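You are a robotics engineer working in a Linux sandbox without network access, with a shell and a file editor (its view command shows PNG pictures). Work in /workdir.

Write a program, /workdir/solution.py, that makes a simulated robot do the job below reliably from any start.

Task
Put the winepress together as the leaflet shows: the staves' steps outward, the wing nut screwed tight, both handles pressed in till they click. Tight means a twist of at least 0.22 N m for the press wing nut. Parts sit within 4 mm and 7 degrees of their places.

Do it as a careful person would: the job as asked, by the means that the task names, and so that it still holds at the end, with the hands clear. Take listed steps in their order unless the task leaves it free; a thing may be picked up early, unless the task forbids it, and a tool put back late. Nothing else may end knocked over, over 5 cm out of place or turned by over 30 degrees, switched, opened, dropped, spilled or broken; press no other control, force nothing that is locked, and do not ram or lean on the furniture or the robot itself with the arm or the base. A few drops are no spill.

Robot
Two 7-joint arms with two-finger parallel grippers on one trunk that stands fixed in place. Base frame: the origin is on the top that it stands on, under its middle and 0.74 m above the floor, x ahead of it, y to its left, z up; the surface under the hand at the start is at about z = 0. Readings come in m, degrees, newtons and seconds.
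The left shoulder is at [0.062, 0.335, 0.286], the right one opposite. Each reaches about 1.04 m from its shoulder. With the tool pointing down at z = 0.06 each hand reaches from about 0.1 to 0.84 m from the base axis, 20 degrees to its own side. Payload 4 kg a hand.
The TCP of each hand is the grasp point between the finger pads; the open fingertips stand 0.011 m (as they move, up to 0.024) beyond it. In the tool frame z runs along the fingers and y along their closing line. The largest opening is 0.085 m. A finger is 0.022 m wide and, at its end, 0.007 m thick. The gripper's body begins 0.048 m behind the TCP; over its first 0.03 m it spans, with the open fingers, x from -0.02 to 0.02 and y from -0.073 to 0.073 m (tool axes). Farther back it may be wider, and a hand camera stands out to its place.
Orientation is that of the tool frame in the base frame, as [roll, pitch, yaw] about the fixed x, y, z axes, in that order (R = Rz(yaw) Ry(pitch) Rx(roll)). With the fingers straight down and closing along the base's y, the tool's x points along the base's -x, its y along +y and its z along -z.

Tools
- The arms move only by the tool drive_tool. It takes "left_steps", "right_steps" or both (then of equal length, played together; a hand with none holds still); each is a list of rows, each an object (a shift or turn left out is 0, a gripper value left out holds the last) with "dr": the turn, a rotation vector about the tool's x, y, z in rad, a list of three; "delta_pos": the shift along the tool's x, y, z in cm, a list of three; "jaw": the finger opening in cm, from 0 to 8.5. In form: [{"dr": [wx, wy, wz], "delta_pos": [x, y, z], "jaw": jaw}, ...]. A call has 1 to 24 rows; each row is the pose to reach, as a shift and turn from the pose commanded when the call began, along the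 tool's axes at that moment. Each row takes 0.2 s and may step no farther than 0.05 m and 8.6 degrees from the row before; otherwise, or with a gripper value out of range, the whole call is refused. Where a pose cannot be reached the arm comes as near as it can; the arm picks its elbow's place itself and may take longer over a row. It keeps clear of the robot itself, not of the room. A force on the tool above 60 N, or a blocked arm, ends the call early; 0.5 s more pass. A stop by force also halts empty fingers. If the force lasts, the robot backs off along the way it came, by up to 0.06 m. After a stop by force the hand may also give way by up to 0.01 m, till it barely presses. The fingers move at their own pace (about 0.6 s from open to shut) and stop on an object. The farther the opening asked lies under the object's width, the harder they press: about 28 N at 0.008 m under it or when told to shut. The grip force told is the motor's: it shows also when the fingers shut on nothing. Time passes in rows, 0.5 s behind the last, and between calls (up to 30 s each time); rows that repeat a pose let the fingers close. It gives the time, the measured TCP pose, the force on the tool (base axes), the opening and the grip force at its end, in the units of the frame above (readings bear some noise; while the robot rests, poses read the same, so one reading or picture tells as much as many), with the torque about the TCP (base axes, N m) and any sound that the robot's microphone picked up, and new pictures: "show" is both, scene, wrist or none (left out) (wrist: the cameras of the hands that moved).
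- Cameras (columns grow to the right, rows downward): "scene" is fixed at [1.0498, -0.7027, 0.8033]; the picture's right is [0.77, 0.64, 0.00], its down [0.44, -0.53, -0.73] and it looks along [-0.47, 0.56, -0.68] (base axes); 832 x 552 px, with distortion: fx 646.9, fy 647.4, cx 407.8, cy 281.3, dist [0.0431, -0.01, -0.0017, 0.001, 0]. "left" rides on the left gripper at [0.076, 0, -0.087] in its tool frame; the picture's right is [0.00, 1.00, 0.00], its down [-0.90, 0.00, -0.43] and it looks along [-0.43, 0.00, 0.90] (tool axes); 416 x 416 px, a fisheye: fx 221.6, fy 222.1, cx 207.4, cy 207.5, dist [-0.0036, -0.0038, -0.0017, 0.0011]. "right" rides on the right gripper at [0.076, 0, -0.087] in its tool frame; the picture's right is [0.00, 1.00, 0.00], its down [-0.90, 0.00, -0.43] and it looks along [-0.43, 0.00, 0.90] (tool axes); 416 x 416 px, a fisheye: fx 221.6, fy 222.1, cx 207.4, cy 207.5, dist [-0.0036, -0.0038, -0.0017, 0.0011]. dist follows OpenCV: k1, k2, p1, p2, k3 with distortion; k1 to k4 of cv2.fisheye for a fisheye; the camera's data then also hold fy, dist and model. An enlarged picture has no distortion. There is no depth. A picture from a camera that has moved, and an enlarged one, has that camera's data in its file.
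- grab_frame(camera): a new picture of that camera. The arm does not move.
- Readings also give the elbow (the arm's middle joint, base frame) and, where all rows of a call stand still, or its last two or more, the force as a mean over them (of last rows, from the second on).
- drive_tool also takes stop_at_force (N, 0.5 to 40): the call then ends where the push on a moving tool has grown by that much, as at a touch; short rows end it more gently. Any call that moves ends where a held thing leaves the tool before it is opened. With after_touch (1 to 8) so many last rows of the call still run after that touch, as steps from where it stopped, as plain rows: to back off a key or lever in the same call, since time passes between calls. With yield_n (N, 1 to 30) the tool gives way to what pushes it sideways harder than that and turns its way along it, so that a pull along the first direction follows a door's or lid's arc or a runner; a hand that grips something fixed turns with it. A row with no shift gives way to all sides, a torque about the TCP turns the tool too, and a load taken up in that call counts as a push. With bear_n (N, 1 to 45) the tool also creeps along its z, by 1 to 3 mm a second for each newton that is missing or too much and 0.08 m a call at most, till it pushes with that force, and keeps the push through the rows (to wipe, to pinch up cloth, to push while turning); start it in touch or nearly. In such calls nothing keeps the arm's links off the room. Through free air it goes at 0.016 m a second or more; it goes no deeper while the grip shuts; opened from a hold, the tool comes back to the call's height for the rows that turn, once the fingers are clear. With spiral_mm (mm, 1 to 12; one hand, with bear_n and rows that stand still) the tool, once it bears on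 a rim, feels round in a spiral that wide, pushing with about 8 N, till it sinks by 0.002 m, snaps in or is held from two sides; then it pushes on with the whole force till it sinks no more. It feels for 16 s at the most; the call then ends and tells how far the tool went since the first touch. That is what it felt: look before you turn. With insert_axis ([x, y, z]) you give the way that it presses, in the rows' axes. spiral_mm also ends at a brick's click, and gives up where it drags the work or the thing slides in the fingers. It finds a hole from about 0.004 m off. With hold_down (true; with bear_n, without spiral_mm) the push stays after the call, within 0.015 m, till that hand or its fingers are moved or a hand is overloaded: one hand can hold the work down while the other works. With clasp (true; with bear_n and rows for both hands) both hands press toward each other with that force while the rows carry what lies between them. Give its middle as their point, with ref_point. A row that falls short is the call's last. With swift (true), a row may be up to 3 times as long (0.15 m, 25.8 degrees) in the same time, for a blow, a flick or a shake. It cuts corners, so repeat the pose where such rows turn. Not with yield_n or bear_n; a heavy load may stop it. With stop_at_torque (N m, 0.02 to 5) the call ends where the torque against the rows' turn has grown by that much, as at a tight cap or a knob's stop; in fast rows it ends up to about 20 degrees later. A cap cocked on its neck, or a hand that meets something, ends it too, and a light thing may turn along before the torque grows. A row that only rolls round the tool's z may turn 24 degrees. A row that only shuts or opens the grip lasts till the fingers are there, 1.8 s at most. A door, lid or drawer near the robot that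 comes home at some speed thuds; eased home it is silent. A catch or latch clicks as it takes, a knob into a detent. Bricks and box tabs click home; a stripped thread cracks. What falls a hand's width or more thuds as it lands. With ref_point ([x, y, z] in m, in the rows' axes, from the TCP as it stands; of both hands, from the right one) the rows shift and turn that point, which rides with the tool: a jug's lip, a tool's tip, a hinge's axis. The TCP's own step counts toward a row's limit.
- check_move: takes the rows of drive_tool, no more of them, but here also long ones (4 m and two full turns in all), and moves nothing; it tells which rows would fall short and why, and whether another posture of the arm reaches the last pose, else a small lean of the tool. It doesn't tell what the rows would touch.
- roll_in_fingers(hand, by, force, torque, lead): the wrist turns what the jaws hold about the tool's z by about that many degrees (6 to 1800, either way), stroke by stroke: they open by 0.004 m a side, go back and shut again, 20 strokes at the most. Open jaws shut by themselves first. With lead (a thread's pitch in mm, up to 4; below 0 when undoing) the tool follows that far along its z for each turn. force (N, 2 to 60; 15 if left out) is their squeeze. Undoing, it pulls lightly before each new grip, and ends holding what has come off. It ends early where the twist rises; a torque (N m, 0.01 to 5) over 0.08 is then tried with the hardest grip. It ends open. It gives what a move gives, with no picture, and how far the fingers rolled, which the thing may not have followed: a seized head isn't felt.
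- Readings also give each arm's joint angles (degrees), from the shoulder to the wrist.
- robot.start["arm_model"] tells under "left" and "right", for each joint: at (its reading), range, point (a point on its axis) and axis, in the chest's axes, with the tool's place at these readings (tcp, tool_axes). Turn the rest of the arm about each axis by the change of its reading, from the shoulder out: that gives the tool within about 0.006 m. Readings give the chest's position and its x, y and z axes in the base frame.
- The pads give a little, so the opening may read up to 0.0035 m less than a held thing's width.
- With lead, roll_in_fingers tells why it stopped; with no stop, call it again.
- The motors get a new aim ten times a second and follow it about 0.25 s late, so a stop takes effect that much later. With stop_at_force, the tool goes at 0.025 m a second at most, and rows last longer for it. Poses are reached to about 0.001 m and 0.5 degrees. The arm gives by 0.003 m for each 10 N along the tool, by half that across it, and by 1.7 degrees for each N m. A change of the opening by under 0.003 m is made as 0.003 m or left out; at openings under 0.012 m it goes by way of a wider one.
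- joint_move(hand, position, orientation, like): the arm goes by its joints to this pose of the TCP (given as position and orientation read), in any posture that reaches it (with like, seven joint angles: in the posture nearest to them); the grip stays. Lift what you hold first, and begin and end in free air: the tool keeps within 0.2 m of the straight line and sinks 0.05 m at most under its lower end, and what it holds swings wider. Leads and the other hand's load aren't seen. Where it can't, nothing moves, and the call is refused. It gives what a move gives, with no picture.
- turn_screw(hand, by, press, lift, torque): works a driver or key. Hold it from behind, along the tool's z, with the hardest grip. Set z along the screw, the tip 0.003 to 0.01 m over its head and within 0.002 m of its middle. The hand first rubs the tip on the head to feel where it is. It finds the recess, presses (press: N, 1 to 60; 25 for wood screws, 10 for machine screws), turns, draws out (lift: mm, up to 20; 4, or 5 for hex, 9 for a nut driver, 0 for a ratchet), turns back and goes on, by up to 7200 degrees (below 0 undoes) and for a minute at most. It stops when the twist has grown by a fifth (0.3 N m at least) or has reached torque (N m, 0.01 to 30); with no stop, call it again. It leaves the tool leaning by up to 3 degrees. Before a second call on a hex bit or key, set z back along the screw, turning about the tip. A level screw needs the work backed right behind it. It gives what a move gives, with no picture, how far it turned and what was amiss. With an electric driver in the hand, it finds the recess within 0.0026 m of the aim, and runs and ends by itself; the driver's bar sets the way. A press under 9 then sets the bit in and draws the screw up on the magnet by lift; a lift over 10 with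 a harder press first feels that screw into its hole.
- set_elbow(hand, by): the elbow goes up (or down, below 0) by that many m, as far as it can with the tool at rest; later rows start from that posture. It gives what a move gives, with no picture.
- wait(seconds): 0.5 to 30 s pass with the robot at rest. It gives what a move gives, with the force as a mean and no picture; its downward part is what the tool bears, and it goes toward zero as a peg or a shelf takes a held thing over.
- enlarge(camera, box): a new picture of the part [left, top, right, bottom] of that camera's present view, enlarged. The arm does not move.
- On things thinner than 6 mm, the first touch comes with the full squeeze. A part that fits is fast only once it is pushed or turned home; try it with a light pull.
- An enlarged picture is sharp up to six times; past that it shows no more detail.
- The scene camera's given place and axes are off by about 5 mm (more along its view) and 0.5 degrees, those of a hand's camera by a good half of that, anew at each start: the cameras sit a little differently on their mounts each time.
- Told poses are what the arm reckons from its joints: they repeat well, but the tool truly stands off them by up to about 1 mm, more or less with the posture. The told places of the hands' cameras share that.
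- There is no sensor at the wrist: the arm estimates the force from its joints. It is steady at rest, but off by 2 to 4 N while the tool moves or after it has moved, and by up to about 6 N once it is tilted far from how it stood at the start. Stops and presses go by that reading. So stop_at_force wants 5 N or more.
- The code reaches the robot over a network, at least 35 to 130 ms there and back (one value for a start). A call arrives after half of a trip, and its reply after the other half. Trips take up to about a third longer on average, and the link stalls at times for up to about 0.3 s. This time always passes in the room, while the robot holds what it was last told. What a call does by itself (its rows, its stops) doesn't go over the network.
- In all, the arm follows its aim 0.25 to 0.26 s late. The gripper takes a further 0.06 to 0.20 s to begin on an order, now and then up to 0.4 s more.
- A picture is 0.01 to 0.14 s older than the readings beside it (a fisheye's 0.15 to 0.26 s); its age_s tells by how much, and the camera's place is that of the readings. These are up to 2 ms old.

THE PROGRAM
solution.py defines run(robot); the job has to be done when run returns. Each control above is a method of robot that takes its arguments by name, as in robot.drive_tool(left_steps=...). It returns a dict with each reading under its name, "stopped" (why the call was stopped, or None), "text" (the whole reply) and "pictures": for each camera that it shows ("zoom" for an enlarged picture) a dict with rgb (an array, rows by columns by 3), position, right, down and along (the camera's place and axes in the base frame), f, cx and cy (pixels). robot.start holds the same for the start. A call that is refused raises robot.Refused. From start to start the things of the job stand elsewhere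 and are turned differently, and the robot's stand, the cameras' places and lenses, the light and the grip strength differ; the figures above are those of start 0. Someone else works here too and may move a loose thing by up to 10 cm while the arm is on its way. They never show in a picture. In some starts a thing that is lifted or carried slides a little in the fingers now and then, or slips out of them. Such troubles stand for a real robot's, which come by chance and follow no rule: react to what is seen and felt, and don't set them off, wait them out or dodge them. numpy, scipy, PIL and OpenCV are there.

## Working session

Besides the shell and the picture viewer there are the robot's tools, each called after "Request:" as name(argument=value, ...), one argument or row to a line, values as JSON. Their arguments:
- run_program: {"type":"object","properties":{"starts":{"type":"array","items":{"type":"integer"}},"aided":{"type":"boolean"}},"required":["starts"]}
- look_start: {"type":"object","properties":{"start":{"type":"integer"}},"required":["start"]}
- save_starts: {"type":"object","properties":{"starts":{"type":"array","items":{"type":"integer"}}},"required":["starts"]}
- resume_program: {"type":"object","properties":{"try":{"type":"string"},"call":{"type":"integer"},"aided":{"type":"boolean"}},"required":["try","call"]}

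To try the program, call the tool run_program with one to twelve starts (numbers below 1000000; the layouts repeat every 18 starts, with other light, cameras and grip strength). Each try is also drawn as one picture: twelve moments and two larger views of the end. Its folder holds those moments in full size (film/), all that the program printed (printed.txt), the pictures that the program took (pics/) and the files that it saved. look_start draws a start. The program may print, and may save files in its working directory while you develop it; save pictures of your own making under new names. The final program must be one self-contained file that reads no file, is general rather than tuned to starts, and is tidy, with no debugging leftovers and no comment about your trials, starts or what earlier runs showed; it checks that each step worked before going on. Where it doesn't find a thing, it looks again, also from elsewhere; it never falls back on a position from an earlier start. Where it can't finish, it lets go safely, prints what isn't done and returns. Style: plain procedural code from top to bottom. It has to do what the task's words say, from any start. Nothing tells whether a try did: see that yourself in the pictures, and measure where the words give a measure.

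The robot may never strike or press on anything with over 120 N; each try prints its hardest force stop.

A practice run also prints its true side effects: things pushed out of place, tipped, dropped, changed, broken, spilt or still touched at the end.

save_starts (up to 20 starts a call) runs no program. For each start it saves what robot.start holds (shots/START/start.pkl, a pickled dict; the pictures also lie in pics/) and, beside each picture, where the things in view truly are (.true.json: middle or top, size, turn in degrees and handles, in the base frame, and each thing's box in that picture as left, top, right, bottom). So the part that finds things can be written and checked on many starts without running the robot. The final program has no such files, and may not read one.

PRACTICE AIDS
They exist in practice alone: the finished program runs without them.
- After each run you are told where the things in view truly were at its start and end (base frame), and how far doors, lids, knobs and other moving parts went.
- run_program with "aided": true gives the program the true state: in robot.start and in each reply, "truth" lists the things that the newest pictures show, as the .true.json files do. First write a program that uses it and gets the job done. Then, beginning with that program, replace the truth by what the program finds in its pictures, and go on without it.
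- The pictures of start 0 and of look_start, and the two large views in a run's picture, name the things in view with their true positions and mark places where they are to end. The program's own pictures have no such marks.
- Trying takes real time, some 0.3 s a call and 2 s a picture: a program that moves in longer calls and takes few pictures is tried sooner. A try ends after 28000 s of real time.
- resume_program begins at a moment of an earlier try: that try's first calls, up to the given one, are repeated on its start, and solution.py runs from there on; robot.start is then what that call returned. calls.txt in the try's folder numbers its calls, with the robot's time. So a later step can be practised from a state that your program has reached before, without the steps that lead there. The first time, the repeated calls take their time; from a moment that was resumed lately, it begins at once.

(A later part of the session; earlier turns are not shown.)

```bash
cd /workdir/dev; cat x_dev.py y_log.py lib.py build.py mont.py; ls ../runs; cat /tmp/p1.py; ls ../runs/023_start0 | head -50
```

```text
import pickle,time
np.set_printoptions(precision=2,suppress=True,linewidth=170)
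SHOT=[0]
def draw(v,bodies,others=(),k=1.5):
    im=cv2.resize(np.clip(v['image'],0,255).astype('u1')[...,::-1],None,fx=k,fy=k,interpolation=cv2.INTER_CUBIC)
    for b in bodies:
        e=seen_edges(v,b,list(bodies)+list(others))
        if len(e)<4: continue
        uv=project(v,carry(b['pose'],e[:,:3])); _,_,miss,clear,sc=match_edges(v,b['pose'],e,1.2*MM)
        for p,m,c,s in zip(uv,miss,clear,sc):
            cv2.circle(im,tuple(np.round((p+.5)*k-.5).astype(int)),1,(0,255,255) if c>.25 and abs(m)<max(.8*MM,1/s) else (255,0,255),-1)
    return im
def show(tag,views,bodies,others=()):
    for v in views:
        SHOT[0]+=1; cv2.imwrite(f'd{SHOT[0]:03d}_{tag}.jpg',draw(v,bodies,others))
def P(T): return f'{T[:3,3]*1000} {turn_vector(T)/DEG}'
def save(name): pickle.dump((MOUNT,ARM,WORLD,LENS),open('/workdir/dev/'+name+'.pkl','wb'))
def load(robot,name):
    m,a,w,l=pickle.load(open('/workdir/dev/'+name+'.pkl','rb')); LINK['robot']=robot; READ.update(robot.start)
    MOUNT.update(m); ARM.update(a); WORLD[:]=w; LENS.update(l)
def add(kind,pose,**kw):
    b=dict(make_body(MODEL[kind],pose,FLAT),kind=kind,**kw); WORLD.append(b); return b
def get(kind,k=0): return [b for b in WORLD if b['kind']==kind][k]
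import builtins
def print(*a,**k):
    with open('log.txt','a') as f: builtins.print(*a,**k,file=f)
def rep(tag,h,r=None):
    d=tool(h)[:3,3]-ARM[h]['aim'][:3,3]
    print(tag,'t',READ['clock'],tool(h)[:3,3]*1000,'F',force(h),'T',READ[h+'_torque'],'o',opening(h),READ[h+'_grasp_force'],'|',' '.join(l for l in READ['text'].splitlines() if not l.startswith(('left','right','chest','clock','truth')))[:300])


import sys, traceback, copy
T0=time.time()
def _tag(): return f"[{READ.get('clock',0):.0f}s #{CALLS[0]} {time.time()-T0:.0f}r]"
CALLS=[0]; LASTFIT={}
def _wrap(name,after=None,before=None):
    f=globals()[name]
    def g(*a,**k):
        s=before(*a,**k) if before else None
        try: r=f(*a,**k)
        except Trouble as t:
            if after and name in('sight','watch','check_seat','see_nut'): _shots(name+'_bad')
            raise
        if after: after(r,s,*a,**k)
        return r
    globals()[name]=g
def _act(r,s,control,**k):
    CALLS[0]+=1
    if control in('enlarge','grab_frame'): return
    x=' '.join(l for l in r['text'].splitlines() if not l.startswith(('left','right','chest','clock','truth')))
    if x.strip():
        h='left' if 'left_steps' in k or k.get('hand')=='left' else 'right'
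        x=x.replace('the commanded pose is now the measured one','').replace('by the amount asked','')
        print('     ',_tag(),sys._getframe(3).f_code.co_name,h[0],tool(h)[:3,3]*1000,'F',force(h),'Tz',twist(h),'o',opening(h),x[:200])
_wrap('act',_act)
def _fit(r,s,views,bodies,reaches,others=(),**k): LASTFIT.update(views=views,bodies=bodies,others=others)
_wrap('fit',_fit)
def _shots(tag,bodies=None):
    if LASTFIT: show(f"{len(FITTED)}_{tag}",LASTFIT['views'],bodies or LASTFIT['bodies'],[o for o in LASTFIT['others'] if not bodies or not any(o is b for b in bodies)])
def _sup(): return ' '.join(f"{b['kind']}={b['support']:.2f}/{b['shown']}" for b in LASTFIT['bodies'])
def _d(a,b): return f"{(b[:3,3]-a[:3,3])*1000} {turn_vector(b@inverse(a))/DEG}"
def _b(hand,body,*a): return body['pose'].copy(),the_stand()['pose'].copy()
def _sight(r,s,hand,body): print('  sight',_tag(),_d(s[0],body['pose']),'z',round(body['pose'][2,3]*1000,1),'tilt',round(tilt_of(body['pose'])/DEG),f"{merit(LASTFIT['views'],body):.2f}"); _shots('sight',[body])
_wrap('sight',_sight,_b)
def _watch(r,s,hand,cams,target=None):
    b=ARM[hand]['held']; R=tool(hand)[:3,:3].T
    print('  watch',_tag(),R@(b['pose'][:3,3]-s[0][:3,3])*1000,R@turn_vector(b['pose']@inverse(s[0]))/DEG,'st',(the_stand()['pose']-s[1])[:2,3]*1000,round(wrap(yaw_of(the_stand()['pose'])-yaw_of(s[1]))/DEG,1),_sup()); _shots('watch')
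_wrap('watch',_watch,lambda hand,*a:_b(hand,ARM[hand]['held']))
def _seat(r,s,hand,body,seat): print('  seat',_tag(),P(inverse(the_stand()['pose']@seat)@body['pose']),'st',(the_stand()['pose']-s[1])[:2,3]*1000,_sup()); _shots('seat')
_wrap('check_seat',_seat,_b)
def _nut(r,s,hand,nut): print('  nut',_tag(),(nut['pose'][:3,3]-the_stand()['pose'][:3,3])*1000,'slip',round(wrap(yaw_of(nut['pose'])-yaw_of(s[0]),np.pi)/DEG,1),'stand',the_stand()['pose'][:2,3]*1000,round(yaw_of(the_stand()['pose'])/DEG,1),_sup())
_wrap('see_nut',_nut,_b)
_wrap('tighten',lambda r,s,hand,a:print('  tighten',r,twist(hand)))
def _take(plan):
    h=plan['hand']; e=plan['goal']@inverse(plan['grip'])
    print('  take',_tag(),h,plan['start'][:3,3]*1000,f"cost {plan['cost']:.1f} crowd {plan['crowding']:.1f} lean {lean_of(plan['start'])/DEG:.0f},{lean_of(e)/DEG:.0f} w {plan['width']*1000:.0f} jaw {plan['jaw']*1000:.0f}",'RELAY'*('layovers' in plan))
_wrap('take',None,_take)
_wrap('push_in',lambda r,s,hand,end:print('  push',_tag(),r,(tool(hand)-end)[:3,3]*1000,'F',force(hand),'o',opening(hand),'q',np.round(READ[hand+'_joint angles']).astype(int)))
_wrap('press_handle',lambda r,s,b:print('  pressed',_tag(),HEARD))
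def _world(r,s,*a):
    print('world',_tag(),' '.join(f"{b['kind']}({b['pose'][0,3]*1000:.0f},{b['pose'][1,3]*1000:.0f},{b['pose'][2,3]*1000:.0f};{yaw_of(b['pose'])/DEG:.0f},{tilt_of(b['pose'])/DEG:.0f}|{b.get('merit',b.get('support',0)):.2f})" for b in WORLD if b['kind']!='stave' or 'merit' in b),missing())
for n in('survey','search','find_press'): _wrap(n,_world)
def _state():
    strip=lambda b:{k:v for k,v in b.items() if k!='views'}
    W=[strip(b) for b in WORLD]; A={h:dict(ARM[h],held=None if not ARM[h]['held'] else W[[b is ARM[h]['held'] for b in WORLD].index(True)]) for h in HANDS}
    pickle.dump((MOUNT,A,W,{c:dict(v,image=np.zeros(v['image'].shape[:2],'u1')) for c,v in LENS.items()},FITTED,MISTAKEN,CALLS[0]),open(f'state{len(FITTED)}.pkl','wb'))
def _build(kind): print(f'== {len(FITTED)} {kind}',_tag()); _state()
_wrap('build',None,_build)
_run=run
def run(robot):
    try:
        if RESUME:
            m,a,w,l,f,mi,c=pickle.load(open(RESUME,'rb')); LINK['robot']=robot; READ.update(robot.start)
            MOUNT.update(m); ARM.update(a); WORLD[:]=w; LENS.update(l); FITTED[:]=f; MISTAKEN[:]=mi; CALLS[0]=c
            g=globals(); real=g['build']; skip=[len(f)]
            def b2(kind):
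                if skip[0]: skip[0]-=1
                else: real(kind)
            for n in('connect','calibrate','survey','swing_to','rise'): g[n]=lambda *a:None
            g['build']=b2
        _run(robot)
        print('END',_tag(),len(FITTED),'stand',P(the_stand()['pose']))
        for k,p in FITTED: print('   ',k,f'r {np.hypot(*p[:2,3])*1000:.1f} z {p[2,3]*1000:.1f} tilt {tilt_of(p)/DEG:.1f} yaw {yaw_of(p)/DEG:.1f}',end=';')
        v=[look(c,extent(the_stand()),.01) for c in CAMERAS]
        cv2.imwrite('final.jpg',np.hstack([cv2.resize(np.clip(x['image'],0,255).astype('u1')[...,::-1],(416,416)) for x in v]))
    except Exception: print(traceback.format_exc())
RESUME=None
import time,sys,pickle,json,os; sys.path.insert(0,'/workdir/dev')
from mont import mont
exec(''.join(open('/workdir/dev/'+f+'.py').read() for f in ['a_geom','b_shapes','c_parts','d_fit','e_arm','f_find','g_plan','h_task','x_dev'] if os.path.exists('/workdir/dev/'+f+'.py')))
import builtins; print=builtins.print
def survey_data(k):
    o,_,a,r=pickle.load(open(f'/workdir/runs/020_start{k}/survey.pkl','rb'))
    for v in o.values(): v['image']=v['image'].astype('f')
    ARM.update(a); READ.update(r); reset_mounts(); return o
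def ray(v,u,w):
    T=camera_pose(v); d=np.r_[(np.array([u,w])-v['c'])/v['f'],1.]
    for _ in range(30): d[:2]+=(np.array([u,w])-pixels(v,d))/v['f']*(1 if v['lens']!='fisheye' else 1+d[:2]@d[:2]*.5)
    return T[:3,3],unit(T[:3,:3]@d)
def tri(*rays):
    A=sum(np.eye(3)-np.outer(d,d) for c,d in rays); b=sum((np.eye(3)-np.outer(d,d))@c for c,d in rays); p=np.linalg.solve(A,b); return p*1000,[round(np.linalg.norm(np.cross(p-c,d))*1000,1) for c,d in rays]
def onz(r,z): return (r[0]+r[1]*(z-r[0][2])/r[1][2])*1000
KS=(0,1,2,3,4,5,6,7,8,9,10,11,13,14,16,17)
def tiles_data(k):
    import glob
    cal,whole,tiles,m,sp,a,l,r=pickle.load(open(glob.glob(f'/workdir/runs/02[12]_start{k}/survey.pkl')[0],'rb'))
    for v in cal+list(whole.values())+sum(tiles.values(),[]): v['image']=v['image'].astype('f')
    ARM.update(a); READ.update(r); LENS.update(l); MOUNT.update(m); WORLD.clear(); return cal,whole,tiles,sp
def truth(k): return json.load(open(f'/workdir/shots/{k}/pics/000_scene.true.json'))['things']
def u8(v): return np.ascontiguousarray(np.clip(v['image'],0,255).astype('u1')[...,::-1])
def yaws(lo,hi,step): return [upright((0,0,0),a*DEG) for a in np.arange(lo,hi,step)]
def ready(k):
    cal,whole,tiles,sp=tiles_data(k); m,sp,nu=pickle.load(open('/workdir/dev/cals.pkl','rb'))[k]; MOUNT.update(m)
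    for v,n in zip(cal,nu): v['nudge']=n
    st=add('stand',sp); return cal,whole,tiles,st
import sys
parts=sys.argv[1:]
src=''.join(open('/workdir/dev/'+p+'.py').read() for p in parts)
open('/workdir/solution.py','w').write(src)
compile(src,'solution.py','exec'); print(len(src.splitlines()),'lines')
import sys,cv2,numpy as np
def mont(ims,cols,out,size=None,labels=None):
    if size: ims=[cv2.resize(i,None,fx=size/max(i.shape[:2]),fy=size/max(i.shape[:2]),interpolation=cv2.INTER_CUBIC if size>max(i.shape[:2]) else cv2.INTER_AREA) for i in ims]
    H=max(i.shape[0] for i in ims);W=max(i.shape[1] for i in ims)
    rows=(len(ims)+cols-1)//cols
    o=np.zeros((rows*H,cols*W,3),np.uint8)
    for k,i in enumerate(ims):
        o[k//cols*H:k//cols*H+i.shape[0],k%cols*W:k%cols*W+i.shape[1]]=i
        if labels: cv2.putText(o,str(labels[k]),(k%cols*W+3,k//cols*H+14),0,0.5,(0,255,255),1)
    cv2.imwrite(out,o)
if __name__=='__main__':
    cols=int(sys.argv[1]); size=int(sys.argv[2])
    mont([cv2.imread(f) for f in sys.argv[3:]],cols,'/workdir/pics/m.png',size,[f.split('/')[-1][:-4] for f in sys.argv[3:]])
002_start0
003_start0
004_start0
005_start0
006_start0
007_start0
008_start0
009_start0
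010_start0
011_start0
012_start0
013_start0
014_start0
015_start0
016_start0
017_start0
018_start0
019_start0
020_start0
020_start13
020_start16
020_start17
020_start2
020_start3
020_start7
020_start9
021_start0
021_start1
021_start10
021_start11
021_start2
021_start3
021_start4
021_start5
021_start6
021_start7
021_start8
021_start9
022_start13
022_start14
022_start16
022_start17
023_start0
023_start2
023_start3
023_start4
exec(open('/workdir/dev/lib.py').read())
def setup(k):
    cal,whole,tiles,sp=tiles_data(k); w,m=pickle.load(open(f'/workdir/dev/world{k}.pkl','rb')); FITTED.clear()
    WORLD[:]=[dict(b,model=MODEL[b['kind']]) for b in w if b['kind']!='stave']
    r=known('rack')[0]; WORLD.extend(new_body('stave', r['pose'] @ frame((x * MM, y * MM, MAT_TOP))) for x, y in HOLDERS)
    for h in HANDS: ARM[h].update(aim=home(h),held=None)
def desc(p):
    h=p['hand']; e=p['goal']@inverse(p['grip'])
    return f"{h[0]}{p['cost']:.1f}"+(f"/L{lean_of(p['start'])/DEG:.0f},{lean_of(e)/DEG:.0f}" if lean_of(p['start'])+lean_of(e)>.1 else '')+(f"/w{p['width']*1000:.0f}" if p['body']['kind']=='stave' and p['width']>.012 else '')+('R' if 'layovers' in p else '')+(f"/c{p['crowding']:.1f}" if p['crowding']>.5 else '')
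if __name__=='__main__':
  for k in map(int,sys.argv[1:]):
    setup(k); t0=time.time(); out=[]
    for kind in ORDER:
        for n in range(3):
            try: p=choose(known(kind))
            except Trouble as t: out.append(str(t)); p=None; break
            out.append((kind[:2] if kind!='stave' else '')+':'*(kind!='stave')+desc(p)); p['body']['pose']=p['goal']
            if 'layovers' not in p: break
        if not p: break
        st=the_stand(); place=inverse(st['pose'])@p['goal']
        if kind=='nut': place=upright(Z*NUT_SEAT,k*1.1)
        forget(p['body']); FITTED.append((kind,place)); st['model']=joined(st['model'],p['body']['model'],place)
    print(k,' '.join(out),round(time.time()-t0),flush=True)
calls.txt
d001_0_sight.jpg
d002_0_watch.jpg
d003_0_watch.jpg
d004_0_watch.jpg
d005_0_watch.jpg
d006_0_seat.jpg
d007_0_seat.jpg
d008_1_sight.jpg
d009_1_watch.jpg
d010_1_watch.jpg
d011_1_watch.jpg
d012_1_watch.jpg
d013_1_seat.jpg
d014_1_seat.jpg
d015_2_sight.jpg
d016_2_watch.jpg
d017_2_watch.jpg
d018_2_watch.jpg
d019_2_watch.jpg
d020_2_seat.jpg
d021_2_seat.jpg
d022_3_sight.jpg
d023_3_watch.jpg
d024_3_watch.jpg
d025_3_watch.jpg
d026_3_watch.jpg
d027_3_seat.jpg
d028_3_seat.jpg
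d029_4_sight.jpg
d030_4_watch.jpg
d031_4_watch.jpg
d032_4_watch.jpg
d033_4_watch.jpg
d034_4_seat.jpg
d035_4_seat.jpg
d036_5_sight.jpg
d037_5_watch.jpg
d038_5_watch.jpg
d039_5_watch.jpg
d040_5_watch.jpg
d041_5_seat.jpg
d042_5_seat.jpg
d043_6_sight.jpg
d044_6_watch.jpg
d045_6_watch.jpg
d046_6_watch.jpg
d047_6_watch.jpg
d048_6_seat.jpg
d049_6_seat.jpg
```

```bash
cd /workdir/runs; head -c 7000 023_start0/log.txt; echo ......; grep -n "^== " 023_start0/log.txt | tail -8; ls 023_start0/pics | wc -l; ls 023_start0/pics | head -8; du -sh . ; df -h /workdir | tail -1
```

```text
world [56s #47 230r] stand(532,-80,-0;-120,0|0.98) mat(570,233,0;-3,0|0.80) rack(560,-355,0;-0,0|0.54) leaflet(374,-29,-0;1,0|0.73) tub(367,-628,0;-0,0|0.97) plate(459,-470,9;-2,0|1.30) collar(417,-289,9;-0,0|1.30) block(515,-257,8;0,1|1.24) nut(679,371,9;134,1|1.21) block(487,-383,7;16,3|1.14) narrow(488,292,9;87,0|1.06) wide(652,173,8;87,0|0.94) handle(542,182,16;179,82|0.94) handle(427,160,16;19,84|0.93) {}
== 0 stave [56s #47 230r]
  sight [99s #50 245r] [ 0.54 -0.9   0.  ] [ 0.   -0.    0.57] z 8.0 tilt 0 0.91
  take [99s #50 245r] right [ 612.76 -243.79  113.11] cost 1.2 crowd 0.0 lean 0,0 w 11 jaw 23 
  watch [109s #59 272r] [ 0.02 -1.09 -1.21] [ 1.07 -0.11  0.31] st [-0.07  0.02] 0.0 stave=0.95/304 stand=0.98/826
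  watch [110s #62 279r] [-0.47  0.77 -0.27] [-0.2   0.21  0.09] st [ 0.69 -0.24] -0.0 stave=0.96/279 stand=0.96/593
  push [114s #64 289r] True [ 0.16 -0.33  1.53] F [-1.  -0.7  5.3] o 0.0109 q [ 15  48 -25  70  20  66  74]
  seat [117s #68 298r] [0.23 0.25 1.03] [0.21 0.04 0.45] st [-0.1   0.16] stave=0.96/293 stand=0.98/493
== 1 stave [117s #68 298r]
  sight [121s #71 306r] [ 0.69 -0.95  0.  ] [ 0.   -0.    0.94] z 8.0 tilt 0 0.92
  take [121s #71 306r] right [ 682.92 -244.13  113.11] cost 1.3 crowd 0.0 lean 0,0 w 11 jaw 23 
  watch [132s #80 330r] [ 0.53 -0.01 -2.1 ] [0.6  0.4  1.83] st [-0.52 -0.2 ] -0.1 stave=0.95/275 stand=0.95/1134
  watch [134s #83 336r] [ 0.04 -0.3   0.55] [0.08 0.38 0.17] st [0.24 0.05] -0.0 stave=0.90/219 stand=0.96/682
      [137s #85 343r] lower r [557.  -34.2 156.3] F [-1.3  1.   0.5] Tz 0.04 o 0.0109 stopped in row 5 (right hand): the force on the tool changed by as much as was asked; the commanded pose now lies on the row's line, as far along as the tool got
      [140s #86 354r] push_in r [557.7 -34.9 140.8] F [0.  0.  0.3] Tz 0.09 o 0.0109 the right tool went since the first touch: [0.0004, -0.0006, -0.0157] stopped in row 2 (right hand): it sank and bears again, or is held from two sides; 
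  push [141s #87 357r] True [0.65 0.41 1.28] F [-0.9 -0.7  5.1] o 0.0109 q [ 15  48 -31  71  25  67 104]
  seat [144s #91 365r] [ 0.24  0.22 -0.26] [ 0.25 -0.03  1.79] st [0.58 0.24] stave=0.95/219 stand=0.97/645
== 2 stave [144s #91 365r]
  sight [150s #95 375r] [ 0.71 -0.88  0.  ] [ 0.   -0.    0.83] z 8.0 tilt 0 0.94
  take [150s #95 375r] right [ 612.72 -299.8   113.11] cost 1.1 crowd 0.0 lean 0,0 w 11 jaw 23 
  watch [161s #104 397r] [ 0.28 -0.27 -1.26] [ 0.48  0.12 -0.82] st [-1.12 -0.11] 0.0 stave=0.90/241 stand=0.91/1352
  watch [163s #107 403r] [-0.58  0.16 -0.31] [ 0.09 -0.33  0.52] st [ 0.59 -0.34] 0.1 stave=0.95/240 stand=0.94/879
      [167s #109 413r] lower r [582.9 -90.4 141.6] F [0.1 1.3 1.4] Tz 0.18 o 0.0109 stopped in row 10 (right hand): the force on the tool changed by as much as was asked; the commanded pose now lies on the row's line, as far along as the tool got
  push [167s #109 413r] True [-0.15  0.37  2.1 ] F [0.1 1.3 1.4] o 0.0109 q [ 17  45 -16  72  13  64  45]
  seat [169s #113 421r] [0.05 0.15 0.87] [0.04 0.2  0.  ] st [-0.06  0.1 ] stave=0.94/264 stand=0.96/736
== 3 stave [169s #113 421r]
  sight [177s #117 432r] [-0.06  1.11  0.  ] [ 0.   -0.    0.64] z 8.0 tilt 0 0.93
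  take [177s #117 433r] right [ 681.95 -298.05  113.11] cost 1.1 crowd 0.0 lean 0,0 w 11 jaw 23 
  watch [190s #126 460r] [ 1.88 -0.87 -1.59] [ 0.13 -0.02  0.14] st [-0.22  0.05] -0.0 stave=0.90/243 stand=0.91/1409
  watch [192s #129 466r] [-0.95  0.17  0.58] [ 0.29 -0.2   0.29] st [-0.48  0.1 ] 0.0 stave=0.96/186 stand=0.93/909
  push [196s #131 475r] True [0.28 0.33 0.68] F [-1.2  0.   3.2] o 0.0109 q [ 34  41   2  77  -1  61 -26]
  seat [199s #135 484r] [ 0.05 -0.6   0.34] [ 0.03 -0.05 -0.97] st [0.13 0.36] stave=0.97/190 stand=0.95/748
== 4 stave [199s #135 484r]
  sight [205s #139 494r] [ 0.61 -0.86  0.  ] [ 0.   -0.    0.78] z 8.0 tilt 0 0.94
  take [205s #139 494r] right [ 612.41 -355.76  113.11] cost 1.1 crowd 0.0 lean 0,0 w 11 jaw 23 
  watch [216s #148 518r] [ 0.61 -0.55 -1.69] [1.   0.26 1.05] st [-0.03 -0.42] 0.0 stave=0.96/208 stand=0.91/1727
  watch [218s #151 525r] [-0.73  0.13  0.49] [-0.75 -0.34 -1.05] st [0.15 0.01] 0.0 stave=0.93/250 stand=0.94/962
  push [222s #153 535r] True [0.04 0.37 1.4 ] F [-1.7  0.3  5. ] o 0.0109 q [18 41 -8 78  6 61 16]
  seat [224s #157 542r] [ 0.41 -0.01  0.78] [-0.21 -0.09 -0.5 ] st [0.3  0.04] stave=0.96/269 stand=0.97/859
== 5 stave [224s #157 542r]
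  sight [230s #160 552r] [-0.02  1.1   0.  ] [0.   0.   0.65] z 8.0 tilt 0 0.94
  take [230s #160 552r] right [ 681.78 -354.06  113.11] cost 1.1 crowd 0.0 lean 0,0 w 11 jaw 23 
  watch [243s #169 582r] [ 1.08  0.12 -2.23] [-0.34 -0.39  1.59] st [-0.35 -0.49] -0.0 stave=0.99/230 stand=0.93/1743
  watch [245s #172 588r] [-0.01 -0.63  0.52] [ 0.45  0.22 -0.44] st [-0.12  0.01] -0.0 stave=0.96/211 stand=0.95/961
  push [249s #174 598r] True [0.24 0.77 1.3 ] F [-0.7 -0.2  5.3] o 0.0109 q [30 38 -5 85  4 57  7]
  seat [252s #178 606r] [ 0.36 -0.17  0.11] [-0.16 -0.06  0.29] st [0.29 0.63] stave=0.95/221 stand=0.96/867
== 6 stave [252s #178 606r]
  sight [258s #182 616r] [0.47 0.38 0.  ] [ 0.   -0.    0.85] z 8.0 tilt 0 0.93
  take [258s #182 616r] right [ 612.06 -410.53  113.11] cost 1.1 crowd 0.0 lean 0,0 w 11 jaw 23 
  watch [269s #191 644r] [-1.34 -1.43 -1.05] [ 1.11 -0.42 -0.03] st [-0.12 -0.45] 0.0 stave=0.94/196 stand=0.93/2274
  watch [271s #194 650r] [ 0.17  1.25 -1.22] [-1.1   0.09 -0.  ] st [0.07 0.6 ] -0.0 stave=0.93/246 stand=0.94/1238
      [275s #196 661r] lower r [ 538.8 -131.9  140.2] F [-1.   1.1  1. ] Tz 0.12 o 0.0109 stopped in row 10 (right hand): the force on the tool changed by as much as was asked; the commanded pose now lies on the row's line, as far along as the tool got
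  push [275s #196 661r] True [0.11 0.17 1.35] F [-1.   1.1  1. ] o 0.0109 q [ 24  37   2  86  -2  56 -15]
  seat [278s #200 668r] [-0.01 -0.14  0.89] [-0.36  0.14  0.84] st [0.09 0.2 ] stave=0.94/270 stand=0.95/1084
== 7 stave [278s #200 668r]
  sight [283s #203 675r] [ 0.48 -3.72  0.78] [-2.68  0.26  2.23] z 8.8 tilt 3 0.87
  take [283s #203 675r] right [ 612.24 -465.77  113.79] cost 1.1 crowd 0.0 lean 3,0 w 11 jaw 23 
  watch [298s #213 709r] [-2.81  0.22 -1.35] [-0.13 -3.03 -0.51] st [-0.11 -0.8 ] 0.0 stave=0.85/254 stand=0.92/2168
  watch [299s #216 715r] [-0.77  0.66  1.48] [ 0.1   0.14 -0.22] st [ 0.52 -0.34] -0.0 stave=0.97/198 stand=0.94/1242
  push [303s #218 725r] True [0.22 0.17 1.01] F [-1.3 -0.5  5.9] o 0.0109 q [ 21  34 -13  93   7  52  41]
  seat [306s #222 733r] [ 0.53 -0.64  0.2 ] [-0.39 -0.19 -0.12] st [0.26 0.31] stave=0.97/205 stand=0.96/989
== 8 stave [306s #222 733r]
  sight [311s #226 741r] [ 0.73 -0.49  0.  ] [ 0.   -0.    0.67] z 8.0 tilt 0 0.93
  take [311s #226 741r] right [ 682.32 -411.65  113.11] cost 1.2 crowd 0.0 lean 0,0 w 11 jaw 23 
  watch [324s #235 770r] [-0.41 -0.58 -2.91] [ 0.91 -1.65  1.12] st [-0.73 -0.02] 0.0 stave=0.95/216 stand=0.93/2653
  watch [326s #238 776r] [-1.08  0.26  1.61] [-0.56  1.09 -0.73] st [-0.13  ......
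62:== 8 stave [306s #222 733r]
69:== 9 stave [332s #244 795r]
76:== 10 wide [360s #266 865r]
83:== 11 narrow [393s #290 932r]
90:== 12 plate [420s #313 1006r]
97:== 13 block [453s #336 1096r]
104:== 14 block [480s #358 1170r]
111:== 15 collar [506s #379 1247r]
1302
000_left.json
000_left.png
000_right.json
000_right.png
000_scene.json
000_scene.png
007_left.json
007_left.png
2.3G	.
/dev/vda        252G  3.9G   78G   5% /
```

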